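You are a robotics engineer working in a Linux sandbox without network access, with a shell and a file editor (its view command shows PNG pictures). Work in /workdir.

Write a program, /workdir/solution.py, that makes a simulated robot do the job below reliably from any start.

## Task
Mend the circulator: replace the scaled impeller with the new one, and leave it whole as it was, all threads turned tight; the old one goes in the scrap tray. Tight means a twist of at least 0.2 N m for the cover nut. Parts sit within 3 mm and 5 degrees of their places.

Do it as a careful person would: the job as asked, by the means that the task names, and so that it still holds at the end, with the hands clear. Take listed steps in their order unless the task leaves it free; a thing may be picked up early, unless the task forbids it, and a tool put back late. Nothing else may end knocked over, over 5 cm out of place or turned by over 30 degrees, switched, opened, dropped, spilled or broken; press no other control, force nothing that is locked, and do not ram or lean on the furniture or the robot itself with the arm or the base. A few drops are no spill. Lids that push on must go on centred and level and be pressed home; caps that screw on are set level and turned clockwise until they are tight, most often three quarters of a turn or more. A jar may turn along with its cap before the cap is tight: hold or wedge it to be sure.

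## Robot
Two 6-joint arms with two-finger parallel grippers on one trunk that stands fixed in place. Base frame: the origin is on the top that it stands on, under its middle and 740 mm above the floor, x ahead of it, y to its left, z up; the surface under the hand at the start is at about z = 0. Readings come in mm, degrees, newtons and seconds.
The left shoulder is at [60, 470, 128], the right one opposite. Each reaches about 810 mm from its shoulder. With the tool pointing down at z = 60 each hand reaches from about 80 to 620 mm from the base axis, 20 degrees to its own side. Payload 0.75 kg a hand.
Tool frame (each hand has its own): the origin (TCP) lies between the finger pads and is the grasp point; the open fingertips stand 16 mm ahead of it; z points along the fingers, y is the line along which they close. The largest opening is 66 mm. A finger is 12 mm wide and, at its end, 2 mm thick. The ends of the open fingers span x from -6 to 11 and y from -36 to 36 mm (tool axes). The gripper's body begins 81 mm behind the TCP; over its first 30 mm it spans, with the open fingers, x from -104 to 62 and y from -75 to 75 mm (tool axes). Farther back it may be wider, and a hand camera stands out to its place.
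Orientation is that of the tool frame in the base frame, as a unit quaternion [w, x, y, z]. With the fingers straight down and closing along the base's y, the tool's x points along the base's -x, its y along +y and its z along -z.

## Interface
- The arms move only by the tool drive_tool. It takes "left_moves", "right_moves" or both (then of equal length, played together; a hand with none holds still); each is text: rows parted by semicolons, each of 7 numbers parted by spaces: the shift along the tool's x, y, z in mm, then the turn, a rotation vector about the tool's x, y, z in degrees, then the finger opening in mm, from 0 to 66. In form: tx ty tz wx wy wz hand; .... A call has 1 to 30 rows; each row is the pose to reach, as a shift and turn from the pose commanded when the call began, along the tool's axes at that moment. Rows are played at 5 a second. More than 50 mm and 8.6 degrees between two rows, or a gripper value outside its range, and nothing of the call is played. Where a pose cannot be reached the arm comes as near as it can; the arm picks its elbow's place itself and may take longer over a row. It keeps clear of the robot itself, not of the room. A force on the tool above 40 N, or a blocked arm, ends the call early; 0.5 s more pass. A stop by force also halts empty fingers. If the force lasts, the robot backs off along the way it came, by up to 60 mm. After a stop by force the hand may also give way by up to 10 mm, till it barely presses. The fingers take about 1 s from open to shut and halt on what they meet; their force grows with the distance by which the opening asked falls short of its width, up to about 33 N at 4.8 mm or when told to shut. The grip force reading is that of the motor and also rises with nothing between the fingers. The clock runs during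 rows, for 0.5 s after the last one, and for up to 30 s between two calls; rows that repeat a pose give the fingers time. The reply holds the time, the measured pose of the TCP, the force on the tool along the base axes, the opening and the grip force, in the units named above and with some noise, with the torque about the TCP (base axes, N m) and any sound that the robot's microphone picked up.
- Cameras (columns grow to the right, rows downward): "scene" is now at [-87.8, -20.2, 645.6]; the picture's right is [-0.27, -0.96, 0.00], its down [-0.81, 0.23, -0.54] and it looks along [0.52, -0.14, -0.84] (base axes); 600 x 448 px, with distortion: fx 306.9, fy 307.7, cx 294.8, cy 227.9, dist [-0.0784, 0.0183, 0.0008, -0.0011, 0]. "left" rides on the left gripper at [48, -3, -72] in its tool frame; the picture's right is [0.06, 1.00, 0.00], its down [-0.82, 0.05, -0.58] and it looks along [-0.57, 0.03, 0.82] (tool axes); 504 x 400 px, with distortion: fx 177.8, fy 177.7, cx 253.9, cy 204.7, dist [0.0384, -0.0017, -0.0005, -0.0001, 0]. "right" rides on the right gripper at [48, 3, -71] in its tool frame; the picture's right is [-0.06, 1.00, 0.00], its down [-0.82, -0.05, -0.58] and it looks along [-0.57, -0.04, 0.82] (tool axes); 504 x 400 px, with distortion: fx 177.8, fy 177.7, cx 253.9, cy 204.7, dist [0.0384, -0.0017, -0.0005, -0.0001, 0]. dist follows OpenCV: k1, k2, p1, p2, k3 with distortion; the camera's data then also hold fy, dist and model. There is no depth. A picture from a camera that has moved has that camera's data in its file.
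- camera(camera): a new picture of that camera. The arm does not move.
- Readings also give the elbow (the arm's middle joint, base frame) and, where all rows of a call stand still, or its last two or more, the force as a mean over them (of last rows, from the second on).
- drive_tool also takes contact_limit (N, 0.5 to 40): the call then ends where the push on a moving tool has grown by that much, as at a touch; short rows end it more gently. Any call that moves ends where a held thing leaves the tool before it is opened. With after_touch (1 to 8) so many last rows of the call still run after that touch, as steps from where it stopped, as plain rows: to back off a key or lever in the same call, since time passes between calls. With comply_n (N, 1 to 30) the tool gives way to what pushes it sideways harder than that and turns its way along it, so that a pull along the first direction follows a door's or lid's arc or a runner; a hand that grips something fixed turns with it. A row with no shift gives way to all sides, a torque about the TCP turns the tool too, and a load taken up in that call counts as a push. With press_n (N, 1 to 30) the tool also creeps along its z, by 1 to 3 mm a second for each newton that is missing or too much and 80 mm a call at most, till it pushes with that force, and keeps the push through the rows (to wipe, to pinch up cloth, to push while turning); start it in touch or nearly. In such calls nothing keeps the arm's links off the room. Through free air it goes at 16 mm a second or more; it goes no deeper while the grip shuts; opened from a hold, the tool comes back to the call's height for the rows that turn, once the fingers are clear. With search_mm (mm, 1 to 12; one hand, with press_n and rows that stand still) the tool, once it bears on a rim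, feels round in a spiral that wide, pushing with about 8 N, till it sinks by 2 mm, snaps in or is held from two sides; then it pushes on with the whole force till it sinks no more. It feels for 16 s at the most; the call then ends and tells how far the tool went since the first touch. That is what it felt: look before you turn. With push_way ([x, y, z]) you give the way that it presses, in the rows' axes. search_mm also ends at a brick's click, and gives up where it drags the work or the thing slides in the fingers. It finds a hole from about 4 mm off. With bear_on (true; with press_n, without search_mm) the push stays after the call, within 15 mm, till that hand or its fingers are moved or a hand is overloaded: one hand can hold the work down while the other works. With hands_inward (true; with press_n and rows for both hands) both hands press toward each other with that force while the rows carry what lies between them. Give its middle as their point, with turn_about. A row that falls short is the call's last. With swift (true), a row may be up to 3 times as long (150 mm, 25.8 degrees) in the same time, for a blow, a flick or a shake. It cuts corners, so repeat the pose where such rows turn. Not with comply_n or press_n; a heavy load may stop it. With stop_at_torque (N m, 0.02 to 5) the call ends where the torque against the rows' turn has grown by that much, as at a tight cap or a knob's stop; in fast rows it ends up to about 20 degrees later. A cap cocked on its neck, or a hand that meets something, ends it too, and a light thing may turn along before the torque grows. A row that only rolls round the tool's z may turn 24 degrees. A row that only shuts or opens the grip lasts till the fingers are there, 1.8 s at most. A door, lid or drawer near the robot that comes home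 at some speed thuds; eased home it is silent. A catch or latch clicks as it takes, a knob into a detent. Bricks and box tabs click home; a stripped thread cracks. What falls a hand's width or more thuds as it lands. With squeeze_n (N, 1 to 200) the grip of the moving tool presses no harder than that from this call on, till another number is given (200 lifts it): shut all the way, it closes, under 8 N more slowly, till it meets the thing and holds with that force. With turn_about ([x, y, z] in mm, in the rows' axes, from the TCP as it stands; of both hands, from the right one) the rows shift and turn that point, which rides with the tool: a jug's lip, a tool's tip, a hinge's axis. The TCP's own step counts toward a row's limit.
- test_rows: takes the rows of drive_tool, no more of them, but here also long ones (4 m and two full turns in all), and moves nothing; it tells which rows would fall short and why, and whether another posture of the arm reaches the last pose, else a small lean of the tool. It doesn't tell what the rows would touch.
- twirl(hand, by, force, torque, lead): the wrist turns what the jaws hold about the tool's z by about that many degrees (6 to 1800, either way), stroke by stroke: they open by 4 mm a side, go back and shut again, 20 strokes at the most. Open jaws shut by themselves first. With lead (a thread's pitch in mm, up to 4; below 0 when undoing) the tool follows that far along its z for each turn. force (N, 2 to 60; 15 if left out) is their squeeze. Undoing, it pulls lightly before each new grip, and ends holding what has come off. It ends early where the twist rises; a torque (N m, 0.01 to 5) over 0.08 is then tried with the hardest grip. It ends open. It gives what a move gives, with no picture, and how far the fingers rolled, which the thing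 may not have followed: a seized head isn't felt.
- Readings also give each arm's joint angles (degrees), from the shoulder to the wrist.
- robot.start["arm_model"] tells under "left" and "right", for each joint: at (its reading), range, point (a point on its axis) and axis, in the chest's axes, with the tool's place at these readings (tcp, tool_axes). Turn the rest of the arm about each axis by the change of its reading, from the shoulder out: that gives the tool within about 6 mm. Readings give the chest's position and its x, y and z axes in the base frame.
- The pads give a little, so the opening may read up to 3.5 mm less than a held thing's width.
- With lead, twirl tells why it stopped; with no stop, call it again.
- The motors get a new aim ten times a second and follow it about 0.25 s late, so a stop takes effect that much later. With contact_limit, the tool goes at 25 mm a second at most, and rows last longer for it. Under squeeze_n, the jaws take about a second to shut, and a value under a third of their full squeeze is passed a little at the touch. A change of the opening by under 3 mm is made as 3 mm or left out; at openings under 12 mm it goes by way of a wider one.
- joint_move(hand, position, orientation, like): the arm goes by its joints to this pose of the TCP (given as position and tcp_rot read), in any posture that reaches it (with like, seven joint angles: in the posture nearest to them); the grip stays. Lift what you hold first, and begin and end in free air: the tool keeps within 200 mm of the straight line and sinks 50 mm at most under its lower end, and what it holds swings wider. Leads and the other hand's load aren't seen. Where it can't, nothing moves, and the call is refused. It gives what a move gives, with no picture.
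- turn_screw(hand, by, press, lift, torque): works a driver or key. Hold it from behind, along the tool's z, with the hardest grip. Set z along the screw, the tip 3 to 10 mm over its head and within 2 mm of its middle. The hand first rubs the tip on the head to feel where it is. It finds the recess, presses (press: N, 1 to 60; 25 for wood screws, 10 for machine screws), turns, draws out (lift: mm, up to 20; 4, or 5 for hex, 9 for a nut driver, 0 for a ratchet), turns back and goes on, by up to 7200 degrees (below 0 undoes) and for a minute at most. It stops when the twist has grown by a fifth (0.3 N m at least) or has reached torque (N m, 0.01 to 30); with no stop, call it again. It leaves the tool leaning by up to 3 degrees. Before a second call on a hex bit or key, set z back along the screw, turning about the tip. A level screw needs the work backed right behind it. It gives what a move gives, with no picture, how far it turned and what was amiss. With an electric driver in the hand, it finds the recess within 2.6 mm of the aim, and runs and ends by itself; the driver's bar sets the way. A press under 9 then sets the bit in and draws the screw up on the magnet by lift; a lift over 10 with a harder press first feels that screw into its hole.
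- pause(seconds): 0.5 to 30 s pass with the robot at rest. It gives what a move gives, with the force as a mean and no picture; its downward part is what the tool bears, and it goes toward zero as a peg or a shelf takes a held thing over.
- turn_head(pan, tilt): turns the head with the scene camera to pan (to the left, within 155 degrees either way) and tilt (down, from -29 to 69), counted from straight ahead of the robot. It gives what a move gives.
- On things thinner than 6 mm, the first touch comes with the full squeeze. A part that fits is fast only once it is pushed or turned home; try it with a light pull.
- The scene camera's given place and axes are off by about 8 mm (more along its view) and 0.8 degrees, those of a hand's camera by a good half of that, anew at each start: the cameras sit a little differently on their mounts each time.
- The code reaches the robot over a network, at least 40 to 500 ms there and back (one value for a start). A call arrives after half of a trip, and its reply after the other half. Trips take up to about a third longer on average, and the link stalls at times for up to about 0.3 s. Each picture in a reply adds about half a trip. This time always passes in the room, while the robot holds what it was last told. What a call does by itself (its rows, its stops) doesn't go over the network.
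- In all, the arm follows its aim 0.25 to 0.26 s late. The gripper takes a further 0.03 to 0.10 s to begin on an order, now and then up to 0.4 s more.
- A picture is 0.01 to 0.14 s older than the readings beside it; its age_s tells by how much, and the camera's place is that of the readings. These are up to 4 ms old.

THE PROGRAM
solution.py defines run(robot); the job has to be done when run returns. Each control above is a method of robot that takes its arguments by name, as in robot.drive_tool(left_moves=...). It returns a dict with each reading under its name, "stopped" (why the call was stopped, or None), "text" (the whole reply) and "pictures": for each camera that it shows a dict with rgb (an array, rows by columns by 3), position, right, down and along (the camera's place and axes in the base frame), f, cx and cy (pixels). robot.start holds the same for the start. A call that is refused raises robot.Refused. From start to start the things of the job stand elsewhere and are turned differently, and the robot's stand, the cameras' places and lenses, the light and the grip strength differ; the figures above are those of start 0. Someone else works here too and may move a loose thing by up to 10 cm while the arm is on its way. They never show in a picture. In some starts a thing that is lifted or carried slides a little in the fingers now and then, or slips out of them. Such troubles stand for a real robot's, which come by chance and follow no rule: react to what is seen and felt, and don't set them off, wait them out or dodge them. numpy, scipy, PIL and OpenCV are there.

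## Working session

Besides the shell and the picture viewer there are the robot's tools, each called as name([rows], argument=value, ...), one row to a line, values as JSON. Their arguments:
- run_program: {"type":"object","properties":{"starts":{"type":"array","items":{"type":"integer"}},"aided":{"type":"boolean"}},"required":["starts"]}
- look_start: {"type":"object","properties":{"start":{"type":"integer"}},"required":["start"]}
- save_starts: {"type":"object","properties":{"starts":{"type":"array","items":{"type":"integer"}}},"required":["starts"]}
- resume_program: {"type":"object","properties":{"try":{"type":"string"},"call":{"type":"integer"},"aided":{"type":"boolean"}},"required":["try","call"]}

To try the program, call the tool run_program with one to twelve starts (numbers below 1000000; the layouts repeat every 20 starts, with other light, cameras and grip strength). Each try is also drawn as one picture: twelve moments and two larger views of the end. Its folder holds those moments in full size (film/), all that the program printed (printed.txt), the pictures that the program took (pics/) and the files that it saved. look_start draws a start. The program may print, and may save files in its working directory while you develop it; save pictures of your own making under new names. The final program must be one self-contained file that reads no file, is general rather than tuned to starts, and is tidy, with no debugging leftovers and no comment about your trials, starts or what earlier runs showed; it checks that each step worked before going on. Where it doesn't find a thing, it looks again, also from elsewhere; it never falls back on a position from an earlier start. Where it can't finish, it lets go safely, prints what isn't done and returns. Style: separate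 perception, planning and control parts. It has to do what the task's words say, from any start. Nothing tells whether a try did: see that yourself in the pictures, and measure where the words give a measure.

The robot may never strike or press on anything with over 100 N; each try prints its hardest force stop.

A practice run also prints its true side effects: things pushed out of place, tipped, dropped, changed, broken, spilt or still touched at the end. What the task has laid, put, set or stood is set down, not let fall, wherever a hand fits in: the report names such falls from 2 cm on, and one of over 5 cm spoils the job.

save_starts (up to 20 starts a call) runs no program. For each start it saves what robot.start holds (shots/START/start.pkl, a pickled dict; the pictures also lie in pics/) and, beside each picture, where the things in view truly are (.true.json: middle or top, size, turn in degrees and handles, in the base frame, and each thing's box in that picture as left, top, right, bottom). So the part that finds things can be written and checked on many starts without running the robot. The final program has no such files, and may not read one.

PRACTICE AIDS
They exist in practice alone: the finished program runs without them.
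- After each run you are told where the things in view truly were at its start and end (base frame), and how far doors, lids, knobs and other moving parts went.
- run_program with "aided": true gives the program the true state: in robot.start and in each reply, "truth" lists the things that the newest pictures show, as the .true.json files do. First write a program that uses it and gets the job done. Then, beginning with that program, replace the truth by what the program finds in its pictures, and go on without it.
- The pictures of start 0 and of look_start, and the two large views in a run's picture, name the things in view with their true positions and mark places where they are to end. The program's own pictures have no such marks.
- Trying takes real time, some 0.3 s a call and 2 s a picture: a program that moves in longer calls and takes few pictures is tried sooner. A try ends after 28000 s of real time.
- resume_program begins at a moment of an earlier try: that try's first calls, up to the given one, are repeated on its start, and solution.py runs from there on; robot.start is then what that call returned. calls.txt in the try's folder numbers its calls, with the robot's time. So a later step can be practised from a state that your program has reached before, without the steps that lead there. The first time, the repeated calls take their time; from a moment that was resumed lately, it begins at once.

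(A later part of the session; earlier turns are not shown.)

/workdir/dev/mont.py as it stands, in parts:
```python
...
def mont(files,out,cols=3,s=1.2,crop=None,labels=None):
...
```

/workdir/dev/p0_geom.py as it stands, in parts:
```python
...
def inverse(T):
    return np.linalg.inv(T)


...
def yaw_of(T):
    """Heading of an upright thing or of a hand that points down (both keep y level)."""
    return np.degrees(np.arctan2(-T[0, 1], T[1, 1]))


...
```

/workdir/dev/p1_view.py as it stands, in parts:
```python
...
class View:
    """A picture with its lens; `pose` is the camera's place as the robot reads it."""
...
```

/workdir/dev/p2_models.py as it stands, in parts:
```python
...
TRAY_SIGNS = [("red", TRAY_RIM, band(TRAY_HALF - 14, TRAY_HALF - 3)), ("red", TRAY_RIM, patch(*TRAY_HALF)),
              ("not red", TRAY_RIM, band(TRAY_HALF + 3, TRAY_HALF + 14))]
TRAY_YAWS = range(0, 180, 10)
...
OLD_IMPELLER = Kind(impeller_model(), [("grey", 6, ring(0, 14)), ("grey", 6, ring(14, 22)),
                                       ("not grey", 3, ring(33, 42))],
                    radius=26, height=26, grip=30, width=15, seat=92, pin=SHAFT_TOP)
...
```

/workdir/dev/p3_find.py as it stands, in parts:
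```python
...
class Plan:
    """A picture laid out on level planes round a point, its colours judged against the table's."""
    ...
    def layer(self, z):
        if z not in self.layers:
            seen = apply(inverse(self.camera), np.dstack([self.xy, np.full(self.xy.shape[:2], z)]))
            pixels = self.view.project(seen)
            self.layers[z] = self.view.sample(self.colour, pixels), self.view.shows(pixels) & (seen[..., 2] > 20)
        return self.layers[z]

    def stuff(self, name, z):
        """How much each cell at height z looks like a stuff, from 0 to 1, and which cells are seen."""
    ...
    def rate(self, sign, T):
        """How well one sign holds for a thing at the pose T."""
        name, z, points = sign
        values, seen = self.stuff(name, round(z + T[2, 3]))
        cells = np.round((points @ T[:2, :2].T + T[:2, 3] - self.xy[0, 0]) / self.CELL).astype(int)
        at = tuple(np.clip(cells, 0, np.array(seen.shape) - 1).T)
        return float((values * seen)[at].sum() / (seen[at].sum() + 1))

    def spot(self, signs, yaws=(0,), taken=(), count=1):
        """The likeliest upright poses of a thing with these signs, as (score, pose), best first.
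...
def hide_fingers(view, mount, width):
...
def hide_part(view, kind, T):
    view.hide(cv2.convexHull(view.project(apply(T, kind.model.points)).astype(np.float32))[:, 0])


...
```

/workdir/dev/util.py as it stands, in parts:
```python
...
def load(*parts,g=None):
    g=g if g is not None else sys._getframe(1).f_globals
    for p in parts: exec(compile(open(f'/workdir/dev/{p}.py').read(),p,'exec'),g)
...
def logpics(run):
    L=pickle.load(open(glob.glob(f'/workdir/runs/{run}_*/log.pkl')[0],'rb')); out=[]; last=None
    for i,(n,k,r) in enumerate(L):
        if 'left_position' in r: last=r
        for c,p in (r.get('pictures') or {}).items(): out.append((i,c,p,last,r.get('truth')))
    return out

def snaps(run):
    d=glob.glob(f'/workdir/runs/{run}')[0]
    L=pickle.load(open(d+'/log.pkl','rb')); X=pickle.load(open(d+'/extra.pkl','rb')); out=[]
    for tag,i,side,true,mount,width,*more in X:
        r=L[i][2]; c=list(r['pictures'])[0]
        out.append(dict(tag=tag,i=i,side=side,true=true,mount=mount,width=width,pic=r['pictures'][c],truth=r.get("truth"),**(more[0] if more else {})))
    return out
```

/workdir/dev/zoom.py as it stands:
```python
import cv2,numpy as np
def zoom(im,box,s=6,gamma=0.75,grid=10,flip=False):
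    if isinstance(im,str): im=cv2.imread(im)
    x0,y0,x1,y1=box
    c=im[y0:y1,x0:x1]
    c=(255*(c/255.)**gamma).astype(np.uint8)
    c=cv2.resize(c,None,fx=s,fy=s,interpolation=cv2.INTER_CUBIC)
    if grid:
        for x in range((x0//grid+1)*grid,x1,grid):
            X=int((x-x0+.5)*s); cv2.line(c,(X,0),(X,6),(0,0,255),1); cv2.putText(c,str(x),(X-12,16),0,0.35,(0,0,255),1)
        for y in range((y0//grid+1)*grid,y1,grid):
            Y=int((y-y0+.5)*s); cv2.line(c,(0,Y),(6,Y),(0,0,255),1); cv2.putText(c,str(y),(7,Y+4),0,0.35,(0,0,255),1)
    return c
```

run_program(starts=[0,10], aided=true)

```text
start 0: the program ran to its end; ended at 736 s after 512 calls; force stops 0; side effects: none; picture: runs/010_start0/film.png
truly, at the start (base frame, mm): new impeller middle [194.0, -33.0, 13.0], turned 66.0 degrees; pump cover middle [270.0, 100.0, 124.0], turned -90.0 degrees; cover nut middle [270.0, 156.0, 122.0], turned -90.0 degrees; cover nut middle [270.0, 44.0, 122.0], turned -90.0 degrees; scaled impeller middle [270.0, 100.0, 105.0], turned -90.0 degrees; scrap tray top [267.0, -172.0, 4.0], turned 152.0 degrees; scrap tray middle [267.0, -172.0, 15.0], turned 152.0 degrees; leaflet middle [592.0, 248.0, 133.0], turned -96.0 degrees
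truly, at the end (base frame, mm): new impeller middle [270.0, 100.0, 105.0], turned 158.0 degrees; pump cover middle [271.0, 100.0, 124.0], turned -90.0 degrees; cover nut middle [270.0, 156.0, 122.0], turned -142.0 degrees; cover nut middle [270.0, 44.0, 122.0], turned 98.0 degrees; scaled impeller middle [258.0, -168.0, 17.0], turned -29.0 degrees; scrap tray top [267.0, -171.0, 4.0], turned 152.0 degrees; scrap tray middle [267.0, -171.0, 15.0], turned 152.0 degrees
 w24.4 F[0.5, -0.8, 3.8]
[451 t630]  screw_on left cover nut[272.  50. 120.]
   450   sweep_for left cover nut[272.  50. 120.] -> (-208.3,81.7) at [273.1  50.3 140.5] 2 w42.4 F[1.0, -1.1, 2.5]
stroke 289.15909757012645 None [-0.04, 0.25, 0.13] [270.73  50.54 141.11]
stroke 578.8982874261418 None [-0.2, 0.22, 0.15] [271.73  50.14 140.01]
stroke 869.2496647296905 None [-0.06, 0.22, 0.15] [270.93  50.44 140.01]
stroke 1158.5119338778723 None [-0.21, -0.03, 0.1] [270.53  50.64 136.01]
stroke 1447.8935693781818 None [-0.21, 0.04, 0.18] [271.13  50.24 139.51]
stroke 1737.7714985791413 None [-0.39, 0.08, 0.13] [270.83  50.34 137.41]
stroke 2027.8677158222736 None [0.01, 0.07, 0.13] [271.33  50.14 138.11]
stroke 2317.120956522712 None [-0.06, 0.02, 0.23] [269.93  50.84 132.91]
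  ! 497 718.5 ['stopped in row 3 (left hand): the torque grew by the amount asked; the commanded pose is now the measured one']
stroke 2351.0661708436087 stopped in row 3 (left hand): the torque grew by the amount asked; the commanded pose is now the measured one [0.08, -0.04, -0.37] [272.63  51.54 132.81]
more 1 48.25289656862247 [-0.31, -0.18, 0.02] ["left joints allow a turn about the tool's z of: [280.0, -60.0]"] [-142.0, 103.0]
more 1 47.99749407712715 [-0.24, -0.28, 0.46] ["left joints allow a turn about the tool's z of: [280.0, -60.0]"] [-142.0, 103.0]
more 1 46.90685043665801 [0.03, -0.11, 0.5] ["left joints allow a turn about the tool's z of: [280.0, -70.0]"] [-142.0, 103.0]
more 2 45.41758398533505 [-0.04, 0.14, 0.5] ["left joints allow a turn about the tool's z of: [270.0, -70.0]"] [-142.0, 103.0]
more 3 42.1168151517554 [-0.02, -0.03, 0.4] ["left joints allow a turn about the tool's z of: [270.0, -70.0]"] [-142.0, 102.0]
more 5 36.93571496179161 [0.0, -0.12, 0.36] ["left joints allow a turn about the tool's z of: [270.0, -80.0]"] [-142.0, 102.0]
more 20 17.577074544584192 [0.16, -0.01, 0.61] ["left joints allow a turn about the tool's z of: [250.0, -100.0]"] [-142.0, 102.0]
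more 60 -42.71979651917907 [-0.82, -0.15, 0.4] ["left joints allow a turn about the tool's z of: [190.0, -160.0]"] [-142.0, 98.0]
   510  slide [274.5  50.8 160. ]@-43 10 10 -> True at [274.6  50.6 161.6] -43 w42.6 F[0.0, 0.7, -4.7]
[511 t732]  check_seated left cover nut[271.  51. 114.]
      fit_pump 511 0.91 n353 d[ 0.  -0.3 -0.5] [-0.   0.   0.1]
      fit_standing 511 0.75 n98 d[ 0.3 -0.5 -0.6] [ 0.1  0.2 -0. ]
   512 travel left [250. 442.] 330 0 -> None at [241.3 443.4 326.7] 1 w42.6 F[0.6, -1.1, -3.7]

start 10: the program ran to its end; ended at 722 s after 443 calls; force stops 0; side effects: none; picture: runs/010_start10/film.png
truly, at the start (base frame, mm): new impeller middle [238.0, -224.0, 13.0], turned 73.0 degrees; pump cover middle [220.0, -100.0, 124.0], turned -90.0 degrees; cover nut middle [220.0, -44.0, 122.0], turned -90.0 degrees; cover nut middle [220.0, -156.0, 122.0], turned -90.0 degrees; scaled impeller middle [220.0, -100.0, 105.0], turned -90.0 degrees; scrap tray top [88.0, -233.0, 4.0], turned 5.0 degrees; scrap tray middle [88.0, -233.0, 15.0], turned 5.0 degrees
truly, at the end (base frame, mm): new impeller middle [220.0, -100.0, 105.0], turned -176.0 degrees; pump cover middle [220.0, -100.0, 124.0], turned -90.0 degrees; cover nut middle [220.0, -44.0, 122.0], turned 164.0 degrees; cover nut middle [220.0, -156.0, 122.0], turned -55.0 degrees; scaled impeller middle [85.0, -225.0, 17.0], turned -172.0 degrees; scrap tray top [88.0, -233.0, 4.0], turned 5.0 degrees; scrap tray middle [88.0, -233.0, 15.0], turned 5.0 degrees
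157.4  141.3] -3 w24.8 F[3.4, 4.0, 6.6]
[391 t620]  screw_on right cover nut[ 223. -157.  120.]
   390   sweep_for right cover nut[ 223. -157.  120.] -> (-82.5,207.5) at [ 222.7 -156.8  140.8] -3 w42.8 F[2.0, 4.4, 2.4]
stroke 289.724609378221 None [0.08, 0.13, 0.12] [ 223.37 -157.73  139.31]
stroke 579.449218756442 None [-0.32, 0.33, 0.14] [ 223.37 -157.93  138.61]
stroke 869.4194186591931 None [-0.2, 0.35, 0.11] [ 223.17 -157.93  137.91]
stroke 1158.9760144150391 None [0.0, -0.24, 0.12] [ 223.57 -156.73  138.21]
stroke 1449.0230949101935 None [-0.18, 0.25, 0.13] [ 223.37 -157.33  136.21]
stroke 1738.4212707719448 None [0.12, -0.06, 0.13] [ 223.37 -156.53  136.01]
stroke 2027.3346790953128 None [-0.13, 0.15, 0.1] [ 223.57 -157.63  135.11]
  ! 428 702.0 ['stopped in row 9 (right hand): the torque grew by the amount asked; the commanded pose is now the measured one']
stroke 2204.370007555518 stopped in row 9 (right hand): the torque grew by the amount asked; the commanded pose is now the measured one [-0.11, 0.03, -0.41] [ 223.37 -157.53  136.41]
more 1 30.62548174359732 [0.02, 0.01, 0.14] ["right joints allow a turn about the tool's z of: [130.0, -210.0]"] [164.0, -44.0]
more 1 30.264415445148572 [0.09, 0.15, 0.46] ["right joints allow a turn about the tool's z of: [130.0, -210.0]"] [164.0, -44.0]
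more 1 29.319540671697027 [-0.09, 0.06, 0.49] ["right joints allow a turn about the tool's z of: [130.0, -210.0]"] [164.0, -44.0]
more 2 27.454515621126788 [0.17, 0.11, 0.61] ["right joints allow a turn about the tool's z of: [130.0, -210.0]"] [164.0, -45.0]
more 3 24.530730866303948 [0.02, 0.08, 0.58] ["right joints allow a turn about the tool's z of: [130.0, -210.0]"] [164.0, -45.0]
more 5 19.763896377861528 [-0.06, -0.03, 0.54] ["right joints allow a turn about the tool's z of: [120.0, -220.0]"] [164.0, -45.0]
more 20 -0.11515921596679846 [-0.16, 0.12, 0.48] ["right joints allow a turn about the tool's z of: [100.0, -240.0]"] [164.0, -46.0]
more 60 -59.67908268040782 [-0.07, 0.07, 0.4] ["right joints allow a turn about the tool's z of: [40.0, -300.0]"] [164.0, -55.0]
   441  slide [ 222.6 -155.3  160. ]@-61 10 10 -> True at [ 222.6 -155.2  162.6] -61 w42.5 F[-0.3, -1.9, -4.7]
[442 t718]  check_seated right cover nut[ 223. -157.  114.]
      fit_pump 442 0.94 n291 d[ 0.1 -0.   0.4] [0.3 0.2 0.1]
      fit_standing 442 0.84 n109 d[-0.1 -0.   0.6] [-0.   0.2  0. ]
   443 travel right [ 250. -442.] 330 0 -> None at [ 252.9 -442.6  326.7] 1 w42.5 F[-3.8, 1.1, -5.9]
```

```bash
cd /workdir; grep -v "^stroke\|^more" runs/010_start0/printed.txt | cut -c1-170
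```

```text
      find_mount -1 0.94 n136 d[ 1.7  2.6 -9.9] [-0.  0. -0.]
      find_mount 3 0.92 n134 d[ 1.7  2.6 -9.8] [ 0. -0. -0.]
      find_mount 3 0.94 n136 d[-0.8  0.9  3.9] [ 0.2 -0.1 -0.5]
      find_mount 6 0.97 n140 d[-0.8  0.9  3.8] [ 0.2 -0.1 -0.4]
[7 t9] survey 
   8  spot . None 1000 0.8 -> [ 259. -180.    0.]@150 
   8  spot . new impeller 1000 0.8 -> [190. -42.   0.]@-0 
   9  travel left [271.  91.] 200.0 -> None at [271.8  92.1 199.5] -1 w65.9 F[-4.8, 9.2, -2.6]
      fit_pump 10 0.82 n444 d[-1.6 17.3 -0.8] [ 1.2  2.  -3.3]
   10  spot . None 1000 0.8 -> [ 262. -165.    0.]@150 
   10  spot . new impeller[190. -42.   0.] 1000 0.8 -> [190. -27.   0.]@-0 
[11 t17] stage cover nut[271. 163. 114.] table
[11 t17]  unscrew left cover nut[271. 163. 114.]
   10   sweep_for left cover nut[271. 163. 114.] -> (-200.5,89.5) at [271.8  92.1 200.6] 2 w65.9 F[-4.8, 9.2, -2.6]
   12   travel left [271. 163.] 160.0 -200.5 -> None at [271.3 160.8 158.6] -200 w43.0 F[3.7, -6.8, 1.4]
      fit_pump 13 0.74 n275 d[-0.6 -1.7  1.6] [-0.9  0.8  0.3]
   18   slide [271.  162.6 135. ]@159 8 -> True at [272.4 163.5 135.5] -201 w43.0 F[2.2, -2.1, 2.0]
   60   slide [271.1 162.4 147.1]@89 4 -> True at [271.1 162.5 146.3] 89 w24.8 F[-0.1, -1.2, -4.9]
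   62   slide [271.1 162.5 155.1]@89 6 10 -> True at [271.7 162.1 156.1] 89 w24.8 F[-0.7, -0.8, -5.3]
   63  spot . None 130 0.8 -> [ 262. -165.    0.]@150 
   63  spot . new impeller[190. -27.   0.] 130 0.8 -> [190. -27.   0.]@-0 
[64 t114]  set_down left [235. 255.] 0 table
   64   travel left [235. 255.] 45 74.2 -> None at [236.  251.9  48.7] 74 w24.8 F[0.5, -2.6, 1.6]
      fit_held 65 0.78 n67 d[0.6 0.  0.3] [ 0.1  0.  -0. ] hold [-0.7  0.  20.8] [ 0.1  0.3 -0. ]
   73   slide [234.8 254.2   6.8]@74 -> False at [236.2 253.2  20.7] 74 w24.8 F[0.4, 0.5, 4.9]
   78   slide [236.6 252.9  45.9]@74 10 10 -> True at [236.3 252.7  46.3] 74 w42.8 F[0.2, -0.3, -6.1]
      fit_standing 79 0.78 n102 d[-0.1  0.   0.1] [0.1 0.  0. ]
[80 t131] stage cover nut[271.  51. 114.] table
[80 t131]  unscrew left cover nut[271.  51. 114.]
   79   sweep_for left cover nut[271.  51. 114.] -> (-208.3,81.7) at [236.3 252.7  46.3] 74 w42.8 F[0.2, -0.3, -6.1]
   82   travel left [271.  51.] 160.0 -208.3 -> None at [276.2  51.2 163.6] -208 w42.8 F[1.2, -1.1, 3.4]
      fit_pump 83 0.79 n291 d[1.5 1.9 0.1] [ 0.6 -0.1 -0.4]
   90   slide [271.1  50.6 135. ]@152 8 -> True at [271.6  50.2 133.2] -208 w42.8 F[7.4, -12.1, 1.2]
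   128   slide [271.   50.2 145.7]@82 4 -> True at [270.9  49.9 144.9] 82 w24.4 F[0.3, 0.6, -5.0]
   129   slide [270.9  49.9 153.7]@82 6 10 -> True at [271.1  48.4 153.2] 82 w24.4 F[-0.4, 2.3, -4.6]
   130  spot . None 130 0.8 -> [ 262. -165.    0.]@150 
   130  spot . cover nut[236. 254.  -0.] 130 0.8 -> [232. 252.   0.]@-0 
   130  spot . new impeller[190. -27.   0.] 130 0.8 -> [190. -27.   0.]@-0 
[131 t224]  set_down left [130.  45.] 0 table
   131   travel left [130.  45.] 45 -75.6 -> None at [135.4  44.9  47.5] -75 w24.4 F[0.4, -1.0, 2.5]
      fit_held 132 0.80 n68 d[-0.1  0.1  0.2] [ 0.   0.3 -0. ] hold [-0.3  0.1 19.6] [-0.   0.4 -0. ]
   141   slide [129.8  45.4   5.6]@-76 -> False at [130.   44.   19.3] -76 w24.4 F[0.4, -2.1, 2.0]
   145   slide [129.8  44.   45.8]@-76 10 10 -> True at [129.2  44.2  46.9] -76 w42.4 F[-0.4, -1.1, -5.3]
      fit_standing 146 0.78 n102 d[-0.5  0.3  0.4] [-0.2  0.3 -0. ]
[147 t245] stage cover[271. 107. 106.] table
[147 t245]  take_from_pump left cover[271. 107. 106.]
   148   travel left [271. 107.] 172.0 0.2 -> None at [270.  106.  171.3] -0 w42.4 F[-0.9, 0.6, -0.1]
      fit_pump 149 0.86 n486 d[-0.2 -0.5  0.1] [ 0.  -0.5  0.1]
   156   slide [271.  106.6 135. ]@0 8 -> True at [271.3 105.8 134.8] 0 w42.4 F[0.3, -0.2, 3.2]
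   162   slide [271.  105.7 161.8]@0 6 10 -> True at [270.6 106.1 161.7] 0 w26.0 F[0.8, -1.6, -5.4]
   163  spot . None 130 0.8 -> [ 262. -165.    0.]@150 
   163  spot . cover nut[232. 252.   0.] 130 0.8 -> [232. 252.   0.]@-0 
   163  spot . cover nut[130.  44.   0.] 130 0.8 -> [124.  42.   0.]@-0 
   163  spot . new impeller[190. -27.   0.] 130 0.8 -> [190. -27.   0.]@-0 
[164 t262]  set_down left [100. 165.] 0 table
   164   travel left [100. 165.] 53 -2.5 -> None at [105.3 163.4  55.9] -3 w26.0 F[1.9, -1.7, 1.6]
      fit_held 165 0.84 n196 d[0.7 0.1 0.7] [-0.  -0.1 -0.3] hold [-0.9  0.1 27.1] [-0.1 -0.3 -0.4]
   173   slide [ 99.3 164.9  13.1]@-2 -> False at [100.3 164.2  27.1] -3 w26.0 F[0.8, 2.7, 6.9]
   178   slide [100.2 164.3  66. ]@-3 10 10 -> True at [ 99.8 163.2  65.2] -3 w44.1 F[-0.5, 0.5, -6.1]
      fit_standing 179 0.89 n295 d[-0.1  0.6  0.4] [ 0.8 -0.4 -0.3]
[180 t281] stage scaled impeller[271. 107.  92.] tray
[180 t281]  take_from_pump left scaled impeller[271. 107.  92.]
   181   travel left [271. 107.] 148.0 0.2 -> None at [268.8 107.8 147.8] -0 w33.0 F[-5.7, 8.8, -1.9]
      fit_pump 182 0.91 n489 d[ 0.  -0.4  0.3] [-0.1 -0.1  0.2]
   187   slide [271.  106.6 122. ]@0 8 -> True at [270.8 107.  122.8] -0 w33.0 F[-6.2, 7.2, -1.3]
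   193   slide [272.  106.8 148.3]@-0 6 10 -> True at [271.  106.5 148.5] -0 w15.1 F[0.0, -2.4, -6.8]
   194  spot . None 130 0.8 -> [ 262. -165.    0.]@150 
   194  spot . cover nut[232. 252.   0.] 130 0.8 -> [232. 252.   0.]@-0 
   194  spot . cover nut[124.  42.   0.] 130 0.8 -> [124.  42.   0.]@-0 
   194  spot . cover[101. 165.   0.] 130 0.8 -> [ 97. 162.   0.]@-0 
   194  spot . new impeller[190. -27.   0.] 130 0.8 -> [190. -27.   0.]@-0 
[195 t296]  set_down left [100. -75.] 0 table
   195   travel left [100. -75.] 54 -10.8 -> None at [103.7 -74.   51.2] -11 w15.1 F[-1.0, 17.7, -2.1]
      fit_held 196 0.71 n72 d[ 0.8  0.1 -0.2] [ 0.   0.1 -0. ] hold [ 0.3  0.1 31.5] [-0.1  0.4  0.1]
   203   slide [100.1 -75.1  17.5]@-11 -> False at [100.2 -76.   31.2] -11 w15.1 F[-1.4, 15.5, 0.2]
   207   slide [100.2 -76.1  55.7]@-11 10 10 -> True at [100.  -75.9  55.6] -11 w33.2 F[-0.2, 7.9, 0.4]
      fit_standing 208 0.68 n104 d[0.1 0.7 0.1] [ 0.3 -0.1  0. ]
[209 t314] stage scaled impeller[100. -75.  -0.] tray
   209   travel left [250. 442.] 330 0 -> None at [247.3 442.7 328.8] -0 w33.2 F[-4.6, -2.3, -6.2]
   210  travel right [238.  17.] 200.0 -> None at [241.   14.6 200.8] 0 w65.9 F[-5.4, -17.3, -7.3]
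      fit_pump 211 0.91 n468 d[-0.4 -1.2  2.8] [ 1.7 -0.5 -2.7]
[212 t324]  take_from_table right scaled impeller[100. -75.  -0.]
   213   travel right [120. -75.] 200.0 -> None at [122.6 -74.2 196.8] 1 w33.0 F[2.0, 10.5, 3.2]
   214   spot . scaled impeller[100. -75.  -0.] 140 0.7 -> [ 91.2 -78.2   0. ]@-0 
   215   travel right [ 91. -78.] 63 -9.5 -> None at [ 94.3 -77.1  69.1] -10 w33.0 F[-0.4, 2.0, 3.6]
      fit_standing 216 0.73 n118 d[2.4 0.6 0.6] [-0.1  0.4  0. ]
   221   slide [ 93.6 -77.6  30.6]@-10 8 -> True at [ 95.4 -77.2  30. ] -10 w33.0 F[0.2, 0.9, 4.0]
   226   slide [ 94.7 -77.4  44.6]@-9 8 10 -> True at [ 94.6 -77.   44.9] -9 w15.1 F[1.0, 0.6, -6.0]
[227 t342]  scrap right
   227   travel right [ 312. -165.] 150 -> None at [ 305.5 -167.   144.9] 0 w15.1 F[-3.8, -3.1, -5.5]
      fit_held 228 0.76 n76 d[ 0.7 -0.3  0.4] [-0.2  0.4 -0. ] hold [ 0.4 -0.2 29.6] [-0.3  1.   8.8]
   228   spot . None 140 0.8 -> [ 271. -165.    0.]@150 
   229   travel right [ 321. -165.] 110 -> None at [ 318.9 -163.3  114.7] -0 w15.1 F[-0.7, 2.0, 2.6]
      fit_held 230 0.72 n72 d[-0.1 -0.   0. ] [-0.1  0.2 -0. ] hold [ 0.5 -0.3 29.6] [-0.4  1.3  8.8]
   230   spot . None 140 0.8 -> None 
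[231 t347]   search None
   232    spot . None 1000 0.8 -> [ 259. -162.    0.]@150 
[234 t350]   set_down right [ 259. -162.] 4.0 tray
   234    travel right [ 259. -162.] 58.0 62.1 -> None at [ 262.  -162.8   61.4] 62 w15.1 F[1.6, 0.6, 2.2]
      fit_held 235 0.80 n79 d[ 0.1 -0.  -0.2] [-0. -0.  0.] hold [ 0.4 -0.3 29.8] [-0.4  1.2  8.8]
   245    slide [ 258.9 -162.2   19.8]@62 -> False at [ 260.4 -161.5   33.8] 62 w15.1 F[2.0, 2.7, 1.5]
   249    slide [ 259.8 -161.5   60. ]@62 10 10 -> True at [ 260.3 -161.3   60.5] 62 w33.2 F[0.9, -0.1, -6.5]
      fit_standing 250 0.76 n116 d[-0.1  0.4 -0.4] [0.1 0.1 0. ]
[251 t367] stage new impeller[190. -27.   0.] pump
[251 t367]  take_from_table left new impeller[190. -27.   0.]
   252    travel right [ 250. -442.] 330 0 -> None at [ 246.2 -445.1  326.9] -0 w33.2 F[-4.0, 0.9, -6.2]
   253   travel left [210. -27.] 200.0 -> None at [210.8 -26.1 198.4] 2 w33.2 F[-4.9, 17.1, -6.6]
   254   spot . new impeller[190. -27.   0.] 140 0.7 -> [202. -24.   0.]@-0 
   255   travel left [202. -24.] 63 -93.9 -> None at [205.3 -24.8  65.9] -93 w33.2 F[0.4, -1.7, 3.3]
      fit_standing 256 0.88 n137 d[-4.3 -1.1 -0.8] [ 0.4 -0.  -0. ]
   262   slide [197.7 -25.1  29.2]@-94 8 -> True at [196.9 -24.3  27.9] -94 w33.2 F[1.2, -0.6, 4.6]
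   267   slide [197.7 -25.8  43.9]@-94 8 10 -> True at [197.7 -26.1  43.4] -94 w14.3 F[-0.3, -1.3, -6.7]
[268 t392]  insert left
   268   travel left [271. 107.] 160.0 0.2 -> None at [270.5 103.8 154.2] -0 w14.3 F[5.8, -11.7, 0.1]
      fit_held 269 0.82 n81 d[ 0.2 -0.3  1.1] [ 0.2 -0.2  0. ] hold [ 0.4  0.2 29.6] [ 0.5  0.3 94. ]
      fit_pump 269 0.89 n424 d[ 0.3  0.4 -0. ] [0. 0. 0.]
      fit_held 273 0.79 n79 d[-0.1  0.2  0.4] [-0.1  0.1 -0. ] hold [ 0.6  0.  29.2] [ 0.3  0.3 94. ]
      fit_pump 273 0.89 n426 d[ 0.1 -0.1 -0.2] [ 0.1 -0.1 -0.1]
   282   slide [271.4 106.6 113.2]@0 3.5 -> False at [272.7 105.9 142. ] 0 w14.3 F[-1.8, 1.9, -0.8]
   284   slide [271.4 106.6 149.2]@0 6 10 -> True at [272.3 106.1 150.5] 0 w14.3 F[-0.8, 0.2, -5.4]
      fit_held 285 0.83 n81 d[ 0.   0.2 -0.1] [ 0.4 -0.  -0. ] hold [ 0.8  0.  29.3] [ 0.6  0.6 94. ]
      fit_pump 285 0.89 n426 d[-0.2  0.   0.1] [-0.   0.1  0. ]
      fit_held 286 0.83 n81 d[ 0.   0.  -0.1] [ 0.2 -0.  -0. ] hold [ 0.8  0.1 29.4] [ 0.8  0.7 94. ]
      fit_pump 286 0.89 n427 d[-0.   0.  -0.1] [ 0.  0. -0.]
   299   slide [271.3 106.5 113.4]@0 3.5 -> False at [271.5 106.8 122.1] 0 w14.3 F[-3.8, 5.0, -1.5]
   303  slide [272.9 106.8 148.8]@0 10 10 -> True at [272.4 107.4 148.3] 0 w33.2 F[0.7, 0.0, -5.5]
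[304 t429]  check_seated left new impeller[271. 107.  93.]
      fit_pump 304 0.90 n503 d[-0.1 -0.1 -0.1] [ 0.1 -0.1  0.1]
      fit_standing 304 0.78 n122 d[0.4 0.2 0.2] [-0.2  0.  -0. ]
[305 t429] stage cover[ 97. 162.   0.] pump
[305 t429]  take_from_table left cover[ 97. 162.   0.]
   306   travel left [117. 162.] 200.0 -> None at [119.7 161.5 197.5] 0 w44.1 F[3.1, -7.8, 1.2]
   307   spot . cover[ 97. 162.   0.] 140 0.7 -> [100. 168.   0.]@-0 
   308   travel left [100. 168.] 73 -2.4 -> None at [104.3 167.4  77.2] -2 w44.1 F[0.6, 0.5, 3.1]
      fit_standing 309 0.82 n285 d[ 1.4 -2.7  0.3] [ 0.7 -0.4 -3.4]
   316   slide [101.4 165.3  29.3]@-2 8 -> True at [101.7 165.1  29.8] -2 w44.1 F[-0.6, -0.2, 3.1]
   319   slide [102.4 165.6  43.4]@-2 8 10 -> True at [103.  165.8  44. ] -2 w26.0 F[0.7, -1.0, -6.0]
[320 t444]  insert left
   320   travel left [271. 107.] 176.0 1.2 -> None at [268.4 108.4 175.5] 1 w26.0 F[-5.6, 8.6, -4.3]
      fit_held 321 0.73 n184 d[-0.2  0.3 -0.1] [0.  0.  0.2] hold [ 1.3  0.3 29.2] [ 0.8 -0.1 -1. ]
      fit_pump 321 0.85 n443 d[-0.1  0.   0.2] [-0.1  0.1 -0.1]
      fit_held 323 0.73 n184 d[ 0.1  0.  -0. ] [-0.  -0.2  0. ] hold [ 1.2  0.4 29.2] [ 0.8 -0.3 -1. ]
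      fit_pump 323 0.84 n428 d[ 0.3 -0.3  0. ] [-0.  -0.1 -0.1]
   338   slide [272.4 106.7 127.2]@1 3.5 -> False at [273.5 106.4 135.3] 1 w26.0 F[3.9, -6.5, 7.7]
   343  slide [273.9 106.2 172. ]@1 10 10 -> True at [274.  105.2 172.6] 1 w44.1 F[2.1, 0.3, -4.6]
[344 t471]  check_seated left cover[272. 106. 106.]
      fit_pump 344 0.90 n526 d[-0.3  0.2 -0.2] [-0.1  0.  -0.1]
      fit_standing 344 0.83 n281 d[ 1.  -0.3  0.3] [-0.   0.4 -0.2]
[345 t471] stage cover nut[232. 252.   0.] pump
[345 t471]  take_from_table left cover nut[232. 252.   0.]
   346   travel left [252. 252.] 200.0 -> None at [253.4 248.4 201.2] 1 w44.1 F[4.0, -6.5, 3.2]
   347   spot . cover nut[232. 252.   0.] 140 0.7 -> [235. 252.   0.]@-0 
   348   travel left [235. 252.] 53 -216.2 -> None at [239.7 249.8  56.1] -216 w44.1 F[0.9, -0.3, 4.3]
      fit_standing 349 0.70 n91 d[-0.2  1.1 -1.1] [-0.  -0.3  0. ]
   355   slide [234.8 253.1  19.9]@144 8 -> True at [234.2 252.7  20.2] -216 w44.1 F[-0.4, 0.1, 3.8]
   358   slide [234.6 252.4  34. ]@144 8 10 -> True at [233.6 252.2  35.5] -216 w24.8 F[0.3, -0.4, -5.6]
[359 t490]  insert left
   360   travel left [271. 163.] 168.0 -0.5 -> None at [271.4 165.3 166.5] -1 w24.8 F[-2.6, 6.4, -0.6]
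      fit_held 361 0.88 n76 d[ 0.4 -0.3  0.6] [-0.2 -0.1  0. ] hold [ 0.3  0.  20.5] [  -0.9    0.2 -144. ]
      fit_pump 361 0.85 n378 d[-0.1 -1.   0.4] [-0.2  0.   0.3]
      fit_held 363 0.88 n76 d[ 0.2 -0.1  0.2] [-0.2 -0.1 -0. ] hold [ 0.5  0.  20.3] [  -1.1    0.5 -144. ]
      fit_pump 363 0.83 n363 d[-0.2  0.3 -0.2] [ 0.1  0.  -0. ]
   371   slide [271.2 162.6 132.3]@-1 3.5 -> False at [271.6 162.7 140.2] -0 w24.8 F[-0.3, 0.7, 1.0]
[373 t508]  screw_on left cover nut[271. 163. 120.]
   372   sweep_for left cover nut[271. 163. 120.] -> (-200.5,89.5) at [270.4 163.1 140.1] -0 w42.6 F[-1.5, 3.0, 0.7]
  ! 409 582.3 ['stopped in row 9 (left hand): the torque grew by the amount asked; the commanded pose is now the measured one']
  ! 417 591.0 ['stopped in row 4 (left hand): the held thing left the tool; the commanded pose is now the measured one']
   422  slide [289.6 166.  160. ]@-179 10 10 -> True at [289.8 165.8 159.9] -179 w42.4 F[0.5, 0.7, -5.1]
[423 t597]  check_seated left cover nut[271. 163. 114.]
      fit_pump 423 0.79 n308 d[-0.3 -0.4  0.4] [-0.3  0.5 -0.1]
      fit_standing 423 0.83 n110 d[-0.5 -0.  -0.4] [0. 0. 0.]
[424 t597] stage cover nut[124.  42.   0.] pump
[424 t597]  take_from_table left cover nut[124.  42.   0.]
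   425   travel left [144.  42.] 200.0 -> None at [144.6  44.6 199.4] 1 w42.4 F[-1.3, 10.2, -3.5]
   426   spot . cover nut[124.  42.   0.] 140 0.7 -> [133.  51.   0.]@-0 
   427   travel left [133.  51.] 53 64.9 -> None at [136.9  49.5  56.5] 65 w42.4 F[1.6, -0.7, 3.4]
      fit_standing 428 0.74 n96 d[-1.6 -4.5  0.8] [-0.  -0.1  0. ]
   434   slide [131.4  46.5  21.8]@65 8 -> True at [131.6  46.4  21.4] 65 w42.4 F[0.4, -1.3, 3.1]
   437   slide [132.4  46.9  34.9]@65 8 10 -> True at [132.5  47.   36.3] 65 w24.4 F[-0.3, -0.9, -5.9]
[438 t615]  insert left
   438   travel left [271.  51.] 168.0 1.7 -> None at [267.9  49.7 170. ] 2 w24.4 F[-6.0, 11.0, -3.3]
      fit_held 439 0.94 n78 d[-0.3 -0.5 -0.8] [-0.1 -0.1 -0. ] hold [ 1.5  0.  20.8] [ -0.2   0.  -65.3]
      fit_pump 439 0.85 n329 d[1.3 1.9 1.2] [ 0.7 -0.6 -0.3]
      fit_held 441 0.90 n75 d[ 0.1  0.  -0.1] [-0.1 -0.1  0. ] hold [ 1.4  0.  20.9] [ -0.3  -0.  -65.3]
      fit_pump 441 0.84 n316 d[0.1 0.2 0.1] [0.  0.  0.1]
   449   slide [272.4  50.5 132.9]@2 3.5 -> False at [273.   50.4 140.6] 2 w24.4 F[0.5, -0.8, 3.8]
[451 t630]  screw_on left cover nut[272.  50. 120.]
   450   sweep_for left cover nut[272.  50. 120.] -> (-208.3,81.7) at [273.1  50.3 140.5] 2 w42.4 F[1.0, -1.1, 2.5]
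  ! 497 718.5 ['stopped in row 3 (left hand): the torque grew by the amount asked; the commanded pose is now the measured one']
   510  slide [274.5  50.8 160. ]@-43 10 10 -> True at [274.6  50.6 161.6] -43 w42.6 F[0.0, 0.7, -4.7]
[511 t732]  check_seated left cover nut[271.  51. 114.]
      fit_pump 511 0.91 n353 d[ 0.  -0.3 -0.5] [-0.   0.   0.1]
      fit_standing 511 0.75 n98 d[ 0.3 -0.5 -0.6] [ 0.1  0.2 -0. ]
   512 travel left [250. 442.] 330 0 -> None at [241.3 443.4 326.7] 1 w42.6 F[0.6, -1.1, -3.7]
```

View /workdir/runs/010_start0/film.png

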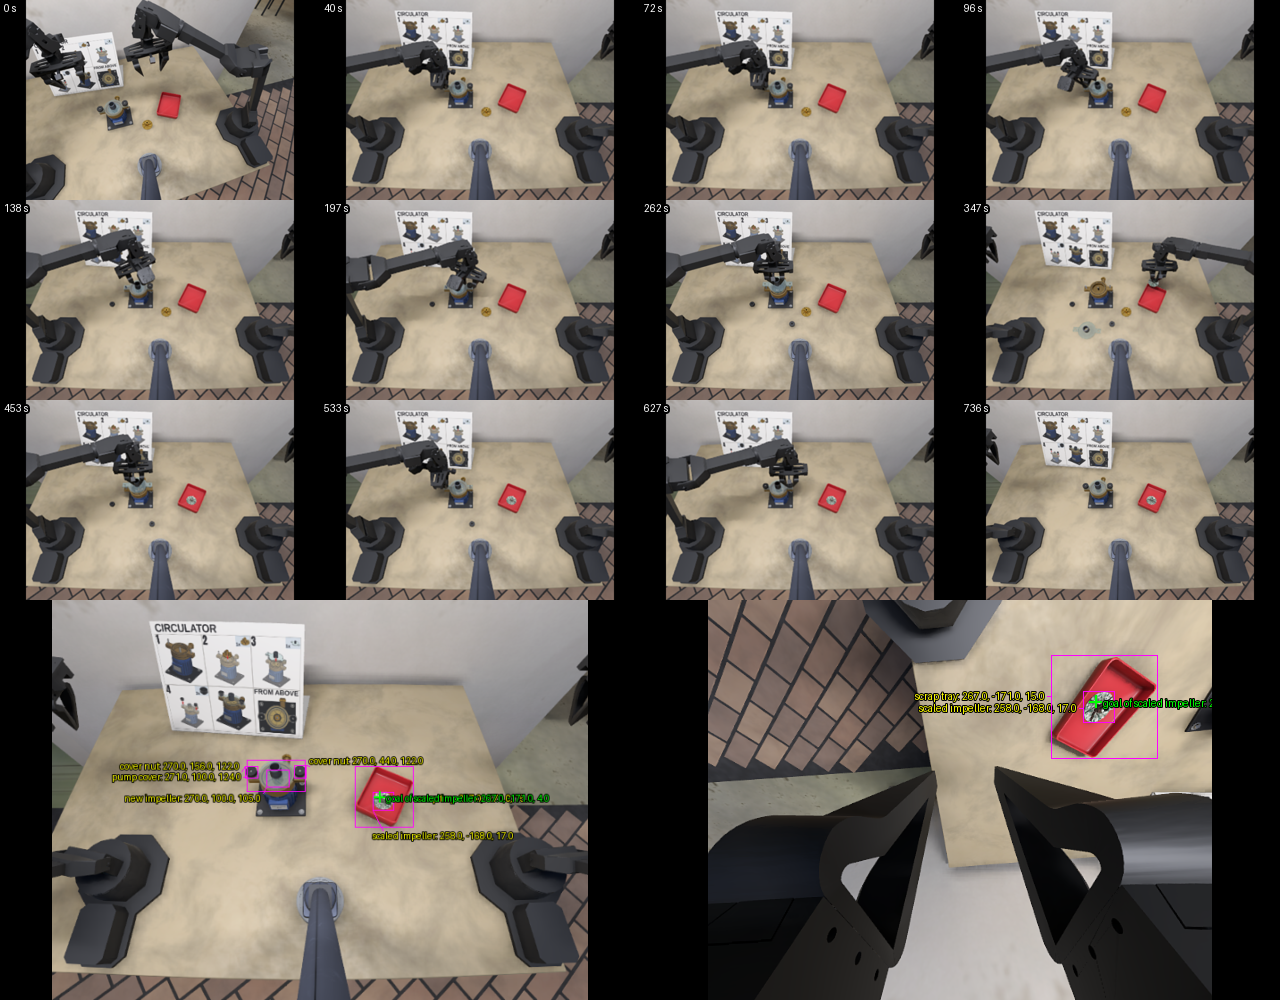

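```bash
cd /workdir; grep -h "^stroke\|^more\|  !" runs/010_start0/printed.txt runs/010_start10/printed.txt | cut -c1-200 | sed 's/\[".*"\]//' ; ls runs/010_start0 runs/010_start0/film; grep -n "TROUBLE\|False\|None $" runs/010_start10/printed.txt | cut -c1-150; cd dev; python3 - <<'E'
from util import *
S=snaps('010_start0')
print([(s['i'],s['tag']) for s in S])
s=[s for s in S if s['i']==10][0]
cv2.imwrite('/workdir/tmp/a.png',cv2.resize(s['pic']['rgb'][:,:,::-1],None,fx=2.4,fy=2.4,interpolation=cv2.INTER_CUBIC))
L=logpics('010_start0'.split('_')[0]) if 0 else None
E
python3 - <<'E'
import cv2,glob
f=sorted(glob.glob('/workdir/runs/010_start0/film/*'))
im=cv2.imread(f[-3]); print(f, im.shape)
E
```

```text
stroke 289.3284452381332 None [-0.37, 0.07, 0.16] [270.63 162.74 138.93]
stroke 578.7645867516477 None [-0.22, 0.01, 0.16] [270.13 162.64 137.43]
stroke 867.8679102048052 None [-0.21, -0.19, 0.13] [272.13 162.04 138.33]
stroke 1157.7798566087386 None [-0.26, -0.08, 0.13] [269.53 162.94 135.83]
stroke 1447.4703918941075 None [-0.21, 0.13, 0.13] [270.33 162.74 136.43]
stroke 1737.0292265111425 None [-0.1, 0.18, 0.12] [270.33 162.84 138.43]
stroke 2026.5806547085108 None [-0.35, -0.04, 0.13] [270.53 162.54 135.23]
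  ! 409 582.3 ['stopped in row 9 (left hand): the torque grew by the amount asked; the commanded pose is now the measured one']
stroke 2205.409585521527 stopped in row 9 (left hand): the torque grew by the amount asked; the commanded pose is now the measured one [0.14, 0.02, -0.42] [270.83 163.84 135.23]
more 1 -89.190390339552 [-0.05, 0.22, 0.0]  [-131.0, -96.0]
more 1 -89.26982777762517 [-0.11, 0.05, 0.34]  [-131.0, -96.0]
more 1 -90.32456479617784 [0.28, 0.24, 0.43]  [-132.0, -96.0]
more 2 -92.26915856658295 [0.01, 0.05, 0.52]  [-132.0, -96.0]
more 3 -94.95189467765954 [-0.12, -0.1, 0.59]  [-132.0, -96.0]
more 5 -100.00234872351128 [0.18, -0.03, 0.55]  [-133.0, -96.0]
more 20 -119.3491255326978 [0.23, 0.22, 0.67]  [-133.0, -96.0]
  ! 417 591.0 ['stopped in row 4 (left hand): the held thing left the tool; the commanded pose is now the measured one']
more 60 -179.30865743628883 [0.05, 0.0, 0.12] ["left joints allow a turn about the tool's z of: [40.0, -300.0]", 'stopped in row 4 (left hand): the held thing left the tool; the commanded pose is now 
stroke 289.15909757012645 None [-0.04, 0.25, 0.13] [270.73  50.54 141.11]
stroke 578.8982874261418 None [-0.2, 0.22, 0.15] [271.73  50.14 140.01]
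stroke 869.2496647296905 None [-0.06, 0.22, 0.15] [270.93  50.44 140.01]
stroke 1158.5119338778723 None [-0.21, -0.03, 0.1] [270.53  50.64 136.01]
stroke 1447.8935693781818 None [-0.21, 0.04, 0.18] [271.13  50.24 139.51]
stroke 1737.7714985791413 None [-0.39, 0.08, 0.13] [270.83  50.34 137.41]
stroke 2027.8677158222736 None [0.01, 0.07, 0.13] [271.33  50.14 138.11]
stroke 2317.120956522712 None [-0.06, 0.02, 0.23] [269.93  50.84 132.91]
  ! 497 718.5 ['stopped in row 3 (left hand): the torque grew by the amount asked; the commanded pose is now the measured one']
stroke 2351.0661708436087 stopped in row 3 (left hand): the torque grew by the amount asked; the commanded pose is now the measured one [0.08, -0.04, -0.37] [272.63  51.54 132.81]
more 1 48.25289656862247 [-0.31, -0.18, 0.02]  [-142.0, 103.0]
more 1 47.99749407712715 [-0.24, -0.28, 0.46]  [-142.0, 103.0]
more 1 46.90685043665801 [0.03, -0.11, 0.5]  [-142.0, 103.0]
more 2 45.41758398533505 [-0.04, 0.14, 0.5]  [-142.0, 103.0]
more 3 42.1168151517554 [-0.02, -0.03, 0.4]  [-142.0, 102.0]
more 5 36.93571496179161 [0.0, -0.12, 0.36]  [-142.0, 102.0]
more 20 17.577074544584192 [0.16, -0.01, 0.61]  [-142.0, 102.0]
more 60 -42.71979651917907 [-0.82, -0.15, 0.4]  [-142.0, 98.0]
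stroke 289.5823568888723 None [0.04, 0.06, 0.1] [222.59 -45.59 140.07]
stroke 579.2528183336045 None [0.05, 0.1, 0.12] [222.49 -45.69 139.67]
stroke 869.2454634321679 None [0.17, 0.17, 0.11] [222.39 -45.69 139.07]
stroke 1159.151457506931 None [-0.15, 0.21, 0.14] [222.49 -45.99 138.37]
stroke 1449.0573538547656 None [-0.05, 0.12, 0.12] [222.59 -45.99 138.27]
stroke 1738.9627633847444 None [0.03, 0.17, 0.1] [222.49 -45.79 138.07]
stroke 2028.3792499239712 None [0.08, -0.35, 0.14] [222.59 -45.99 137.67]
  ! 345 563.7 ['stopped in row 11 (right hand): the torque grew by the amount asked; the commanded pose is now the measured one']
stroke 2240.7957175014753 stopped in row 11 (right hand): the torque grew by the amount asked; the commanded pose is now the measured one [0.14, -0.14, -0.67] [214.89 -45.19 136.07]
more 1 2.2322213011789813 [0.2, -0.02, -0.01]  [167.0, -2.0]
more 1 2.003100796267816 [0.25, 0.04, 0.48]  [167.0, -2.0]
more 1 1.6594586123137276 [0.15, 0.07, 0.58]  [167.0, -2.0]
more 2 0.05154956380347642 [0.12, 0.14, 0.73]  [165.0, -2.0]
more 3 -3.9617704465038344 [-0.12, 0.06, 0.25]  [164.0, -2.0]
more 5 -8.797321565432597 [-0.05, 0.02, 0.32]  [164.0, -2.0]
more 20 -28.556441229548668 [-0.12, -0.01, 0.3]  [164.0, -2.0]
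stroke 289.724609378221 None [0.08, 0.13, 0.12] [ 223.37 -157.73  139.31]
stroke 579.449218756442 None [-0.32, 0.33, 0.14] [ 223.37 -157.93  138.61]
stroke 869.4194186591931 None [-0.2, 0.35, 0.11] [ 223.17 -157.93  137.91]
stroke 1158.9760144150391 None [0.0, -0.24, 0.12] [ 223.57 -156.73  138.21]
stroke 1449.0230949101935 None [-0.18, 0.25, 0.13] [ 223.37 -157.33  136.21]
stroke 1738.4212707719448 None [0.12, -0.06, 0.13] [ 223.37 -156.53  136.01]
stroke 2027.3346790953128 None [-0.13, 0.15, 0.1] [ 223.57 -157.63  135.11]
  ! 428 702.0 ['stopped in row 9 (right hand): the torque grew by the amount asked; the commanded pose is now the measured one']
stroke 2204.370007555518 stopped in row 9 (right hand): the torque grew by the amount asked; the commanded pose is now the measured one [-0.11, 0.03, -0.41] [ 223.37 -157.53  136.41]
more 1 30.62548174359732 [0.02, 0.01, 0.14]  [164.0, -44.0]
more 1 30.264415445148572 [0.09, 0.15, 0.46]  [164.0, -44.0]
more 1 29.319540671697027 [-0.09, 0.06, 0.49]  [164.0, -44.0]
more 2 27.454515621126788 [0.17, 0.11, 0.61]  [164.0, -45.0]
more 3 24.530730866303948 [0.02, 0.08, 0.58]  [164.0, -45.0]
more 5 19.763896377861528 [-0.06, -0.03, 0.54]  [164.0, -45.0]
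more 20 -0.11515921596679846 [-0.16, 0.12, 0.48]  [164.0, -46.0]
more 60 -59.67908268040782 [-0.07, 0.07, 0.4]  [164.0, -55.0]
runs/010_start0:
calls.txt
extra.pkl
film
film.png
log.pkl
pics
printed.txt
solution.py

runs/010_start0/film:
00_0s.png
01_40s.png
02_72s.png
03_96s.png
04_138s.png
05_197s.png
06_262s.png
07_347s.png
08_453s.png
09_533s.png
10_627s.png
11_736s.png
25:   68   slide [160.   29.1   9.1]@94 -> False at [160.1  28.9  22.4] 94 w24.8 F[0.9, 3.1, 4.5]
42:   129   slide [ 280.2 -285.1    4.9]@140 -> False at [ 281.5 -283.8   19.7] 140 w24.5 F[-3.7, -2.3, 2.4]
58:   161   slide [ 429.9 -270.    13.4]@-2 -> False at [ 431.3 -269.9   28.2] -1 w26.0 F[4.1, 0.1, 3.6]
70:   182   spot . None 140 0.8 -> None 
75:   187   spot . None 140 0.8 -> None 
81:   201    slide [  88.  -227.7   17.9]@-82 -> False at [  88.5 -226.4   32.1] -82 w15.0 F[-0.1, 0.8, 2.7]
98:   239   slide [ 222.1 -101.2  112.7]@1 3.5 -> False at [ 222.4 -101.2  121.3] 1 w15.0 F[0.9, 3.3, 3.4]
117:   275   slide [ 221.4 -101.   126.5]@2 3.5 -> False at [ 221.1 -101.1  134.5] 2 w26.0 F[-0.1, 2.3, 1.0]
136:   310   slide [221.8 -45.2 133.6]@-1 3.5 -> False at [222.2 -45.  142.5] -1 w24.8 F[1.7, 1.8, 2.9]
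173:   389   slide [ 222.3 -157.   133.1]@-2 3.5 -> False at [ 222.4 -157.4  141.3] -3 w24.8 F[3.4, 4.0, 6.6]
[(10, 'sight_pump'), (13, 'sight_pump'), (65, 'set_down'), (79, 'sight_part'), (83, 'sight_pump'), (132, 'set_down'), (146, 'sight_part'), (149, 'sight_pump'), (165, 'set_down'), (179, 'sight_part'), (182, 'sight_pump'), (196, 'set_down'), (208, 'sight_part'), (211, 'sight_pump'), (214, 'close_plan'), (216, 'sight_part'), (228, 'close_plan'), (230, 'close_plan'), (235, 'set_down'), (250, 'sight_part'), (254, 'close_plan'), (256, 'sight_part'), (269, 'sight_pump'), (273, 'sight_pump'), (285, 'sight_pump'), (286, 'sight_pump'), (304, 'check_seated'), (307, 'close_plan'), (309, 'sight_part'), (321, 'sight_pump'), (323, 'sight_pump'), (344, 'check_seated'), (347, 'close_plan'), (349, 'sight_part'), (361, 'sight_pump'), (363, 'sight_pump'), (423, 'check_seated'), (426, 'close_plan'), (428, 'sight_part'), (439, 'sight_pump'), (441, 'sight_pump'), (511, 'check_seated')]
['/workdir/runs/010_start0/film/00_0s.png', '/workdir/runs/010_start0/film/01_40s.png', '/workdir/runs/010_start0/film/02_72s.png', '/workdir/runs/010_start0/film/03_96s.png', '/workdir/runs/010_start0/film/04_138s.png', '/workdir/runs/010_start0/film/05_197s.png', '/workdir/runs/010_start0/film/06_262s.png', '/workdir/runs/010_start0/film/07_347s.png', '/workdir/runs/010_start0/film/08_453s.png', '/workdir/runs/010_start0/film/09_533s.png', '/workdir/runs/010_start0/film/10_627s.png', '/workdir/runs/010_start0/film/11_736s.png'] (400, 640, 3)
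```

```bash
cd /workdir/dev; cat > t8.py <<'E'
from util import *
load('p0_geom','p1_view','p2_models','p3_find','p4_plan')
ims=[]
for run,idx in (('010_start0',(228,230)),('010_start10',(182,187))):
    for s in snaps(run):
        if s['i'] not in idx: continue
        v=View(s['pic']); hide_fingers(v,s['mount'],s['width']); hide_part(v,OLD_IMPELLER,s['mount']@s['hold'])
        P=Plan(v,s['true']@inverse(s['mount']),s['tray'][:2,3],(210,210))
        f=P.spot(TRAY_SIGNS,TRAY_YAWS,count=2); print(P.table,[(round(a,2),b[:2,3],yaw_of(b)) for a,b in f],[P.rate(sg,f[0][1]) for sg in TRAY_SIGNS])
        ims.append(v.rgb[:,:,::-1].copy())
        ims.append(cv2.resize((np.dstack([P.stuff(k,30)[0] for k in ('grey','table','red')])*P.layer(30)[1][...,None]*255).astype(np.uint8)[::-1,::-1].copy(),(400,400)))
mont(ims,'/workdir/tmp/a.png',4,.8)
E
python3 t8.py
```

```text
[ 5.11  0.09 -0.15] [(0.8, array([ 271., -165.]), np.float64(150.0)), (0.68, array([ 232., -147.]), np.float64(150.0))] [0.9508936311806462, 0.8881714452117121, 0.9988358556461001]
[ 5.14  0.09 -0.15] [(0.73, array([ 271., -165.]), np.float64(150.0)), (0.63, array([ 307., -180.]), np.float64(160.0))] [0.9624641820004112, 0.8244717370366514, 0.9986357435197817]
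[ 5.16  0.12 -0.22] [(0.6, array([  91., -234.]), np.float64(-0.0)), (0.58, array([ 130., -231.]), np.float64(-0.0))] [0.8945819402145128, 0.5577549166447214, 0.9983785344266344]
[ 5.06  0.12 -0.22] [(0.62, array([  88., -234.]), np.float64(-0.0)), (0.61, array([ 133., -231.]), np.float64(-0.0))] [0.9370139446002279, 0.6466647990079105, 0.9983545498585138]
```

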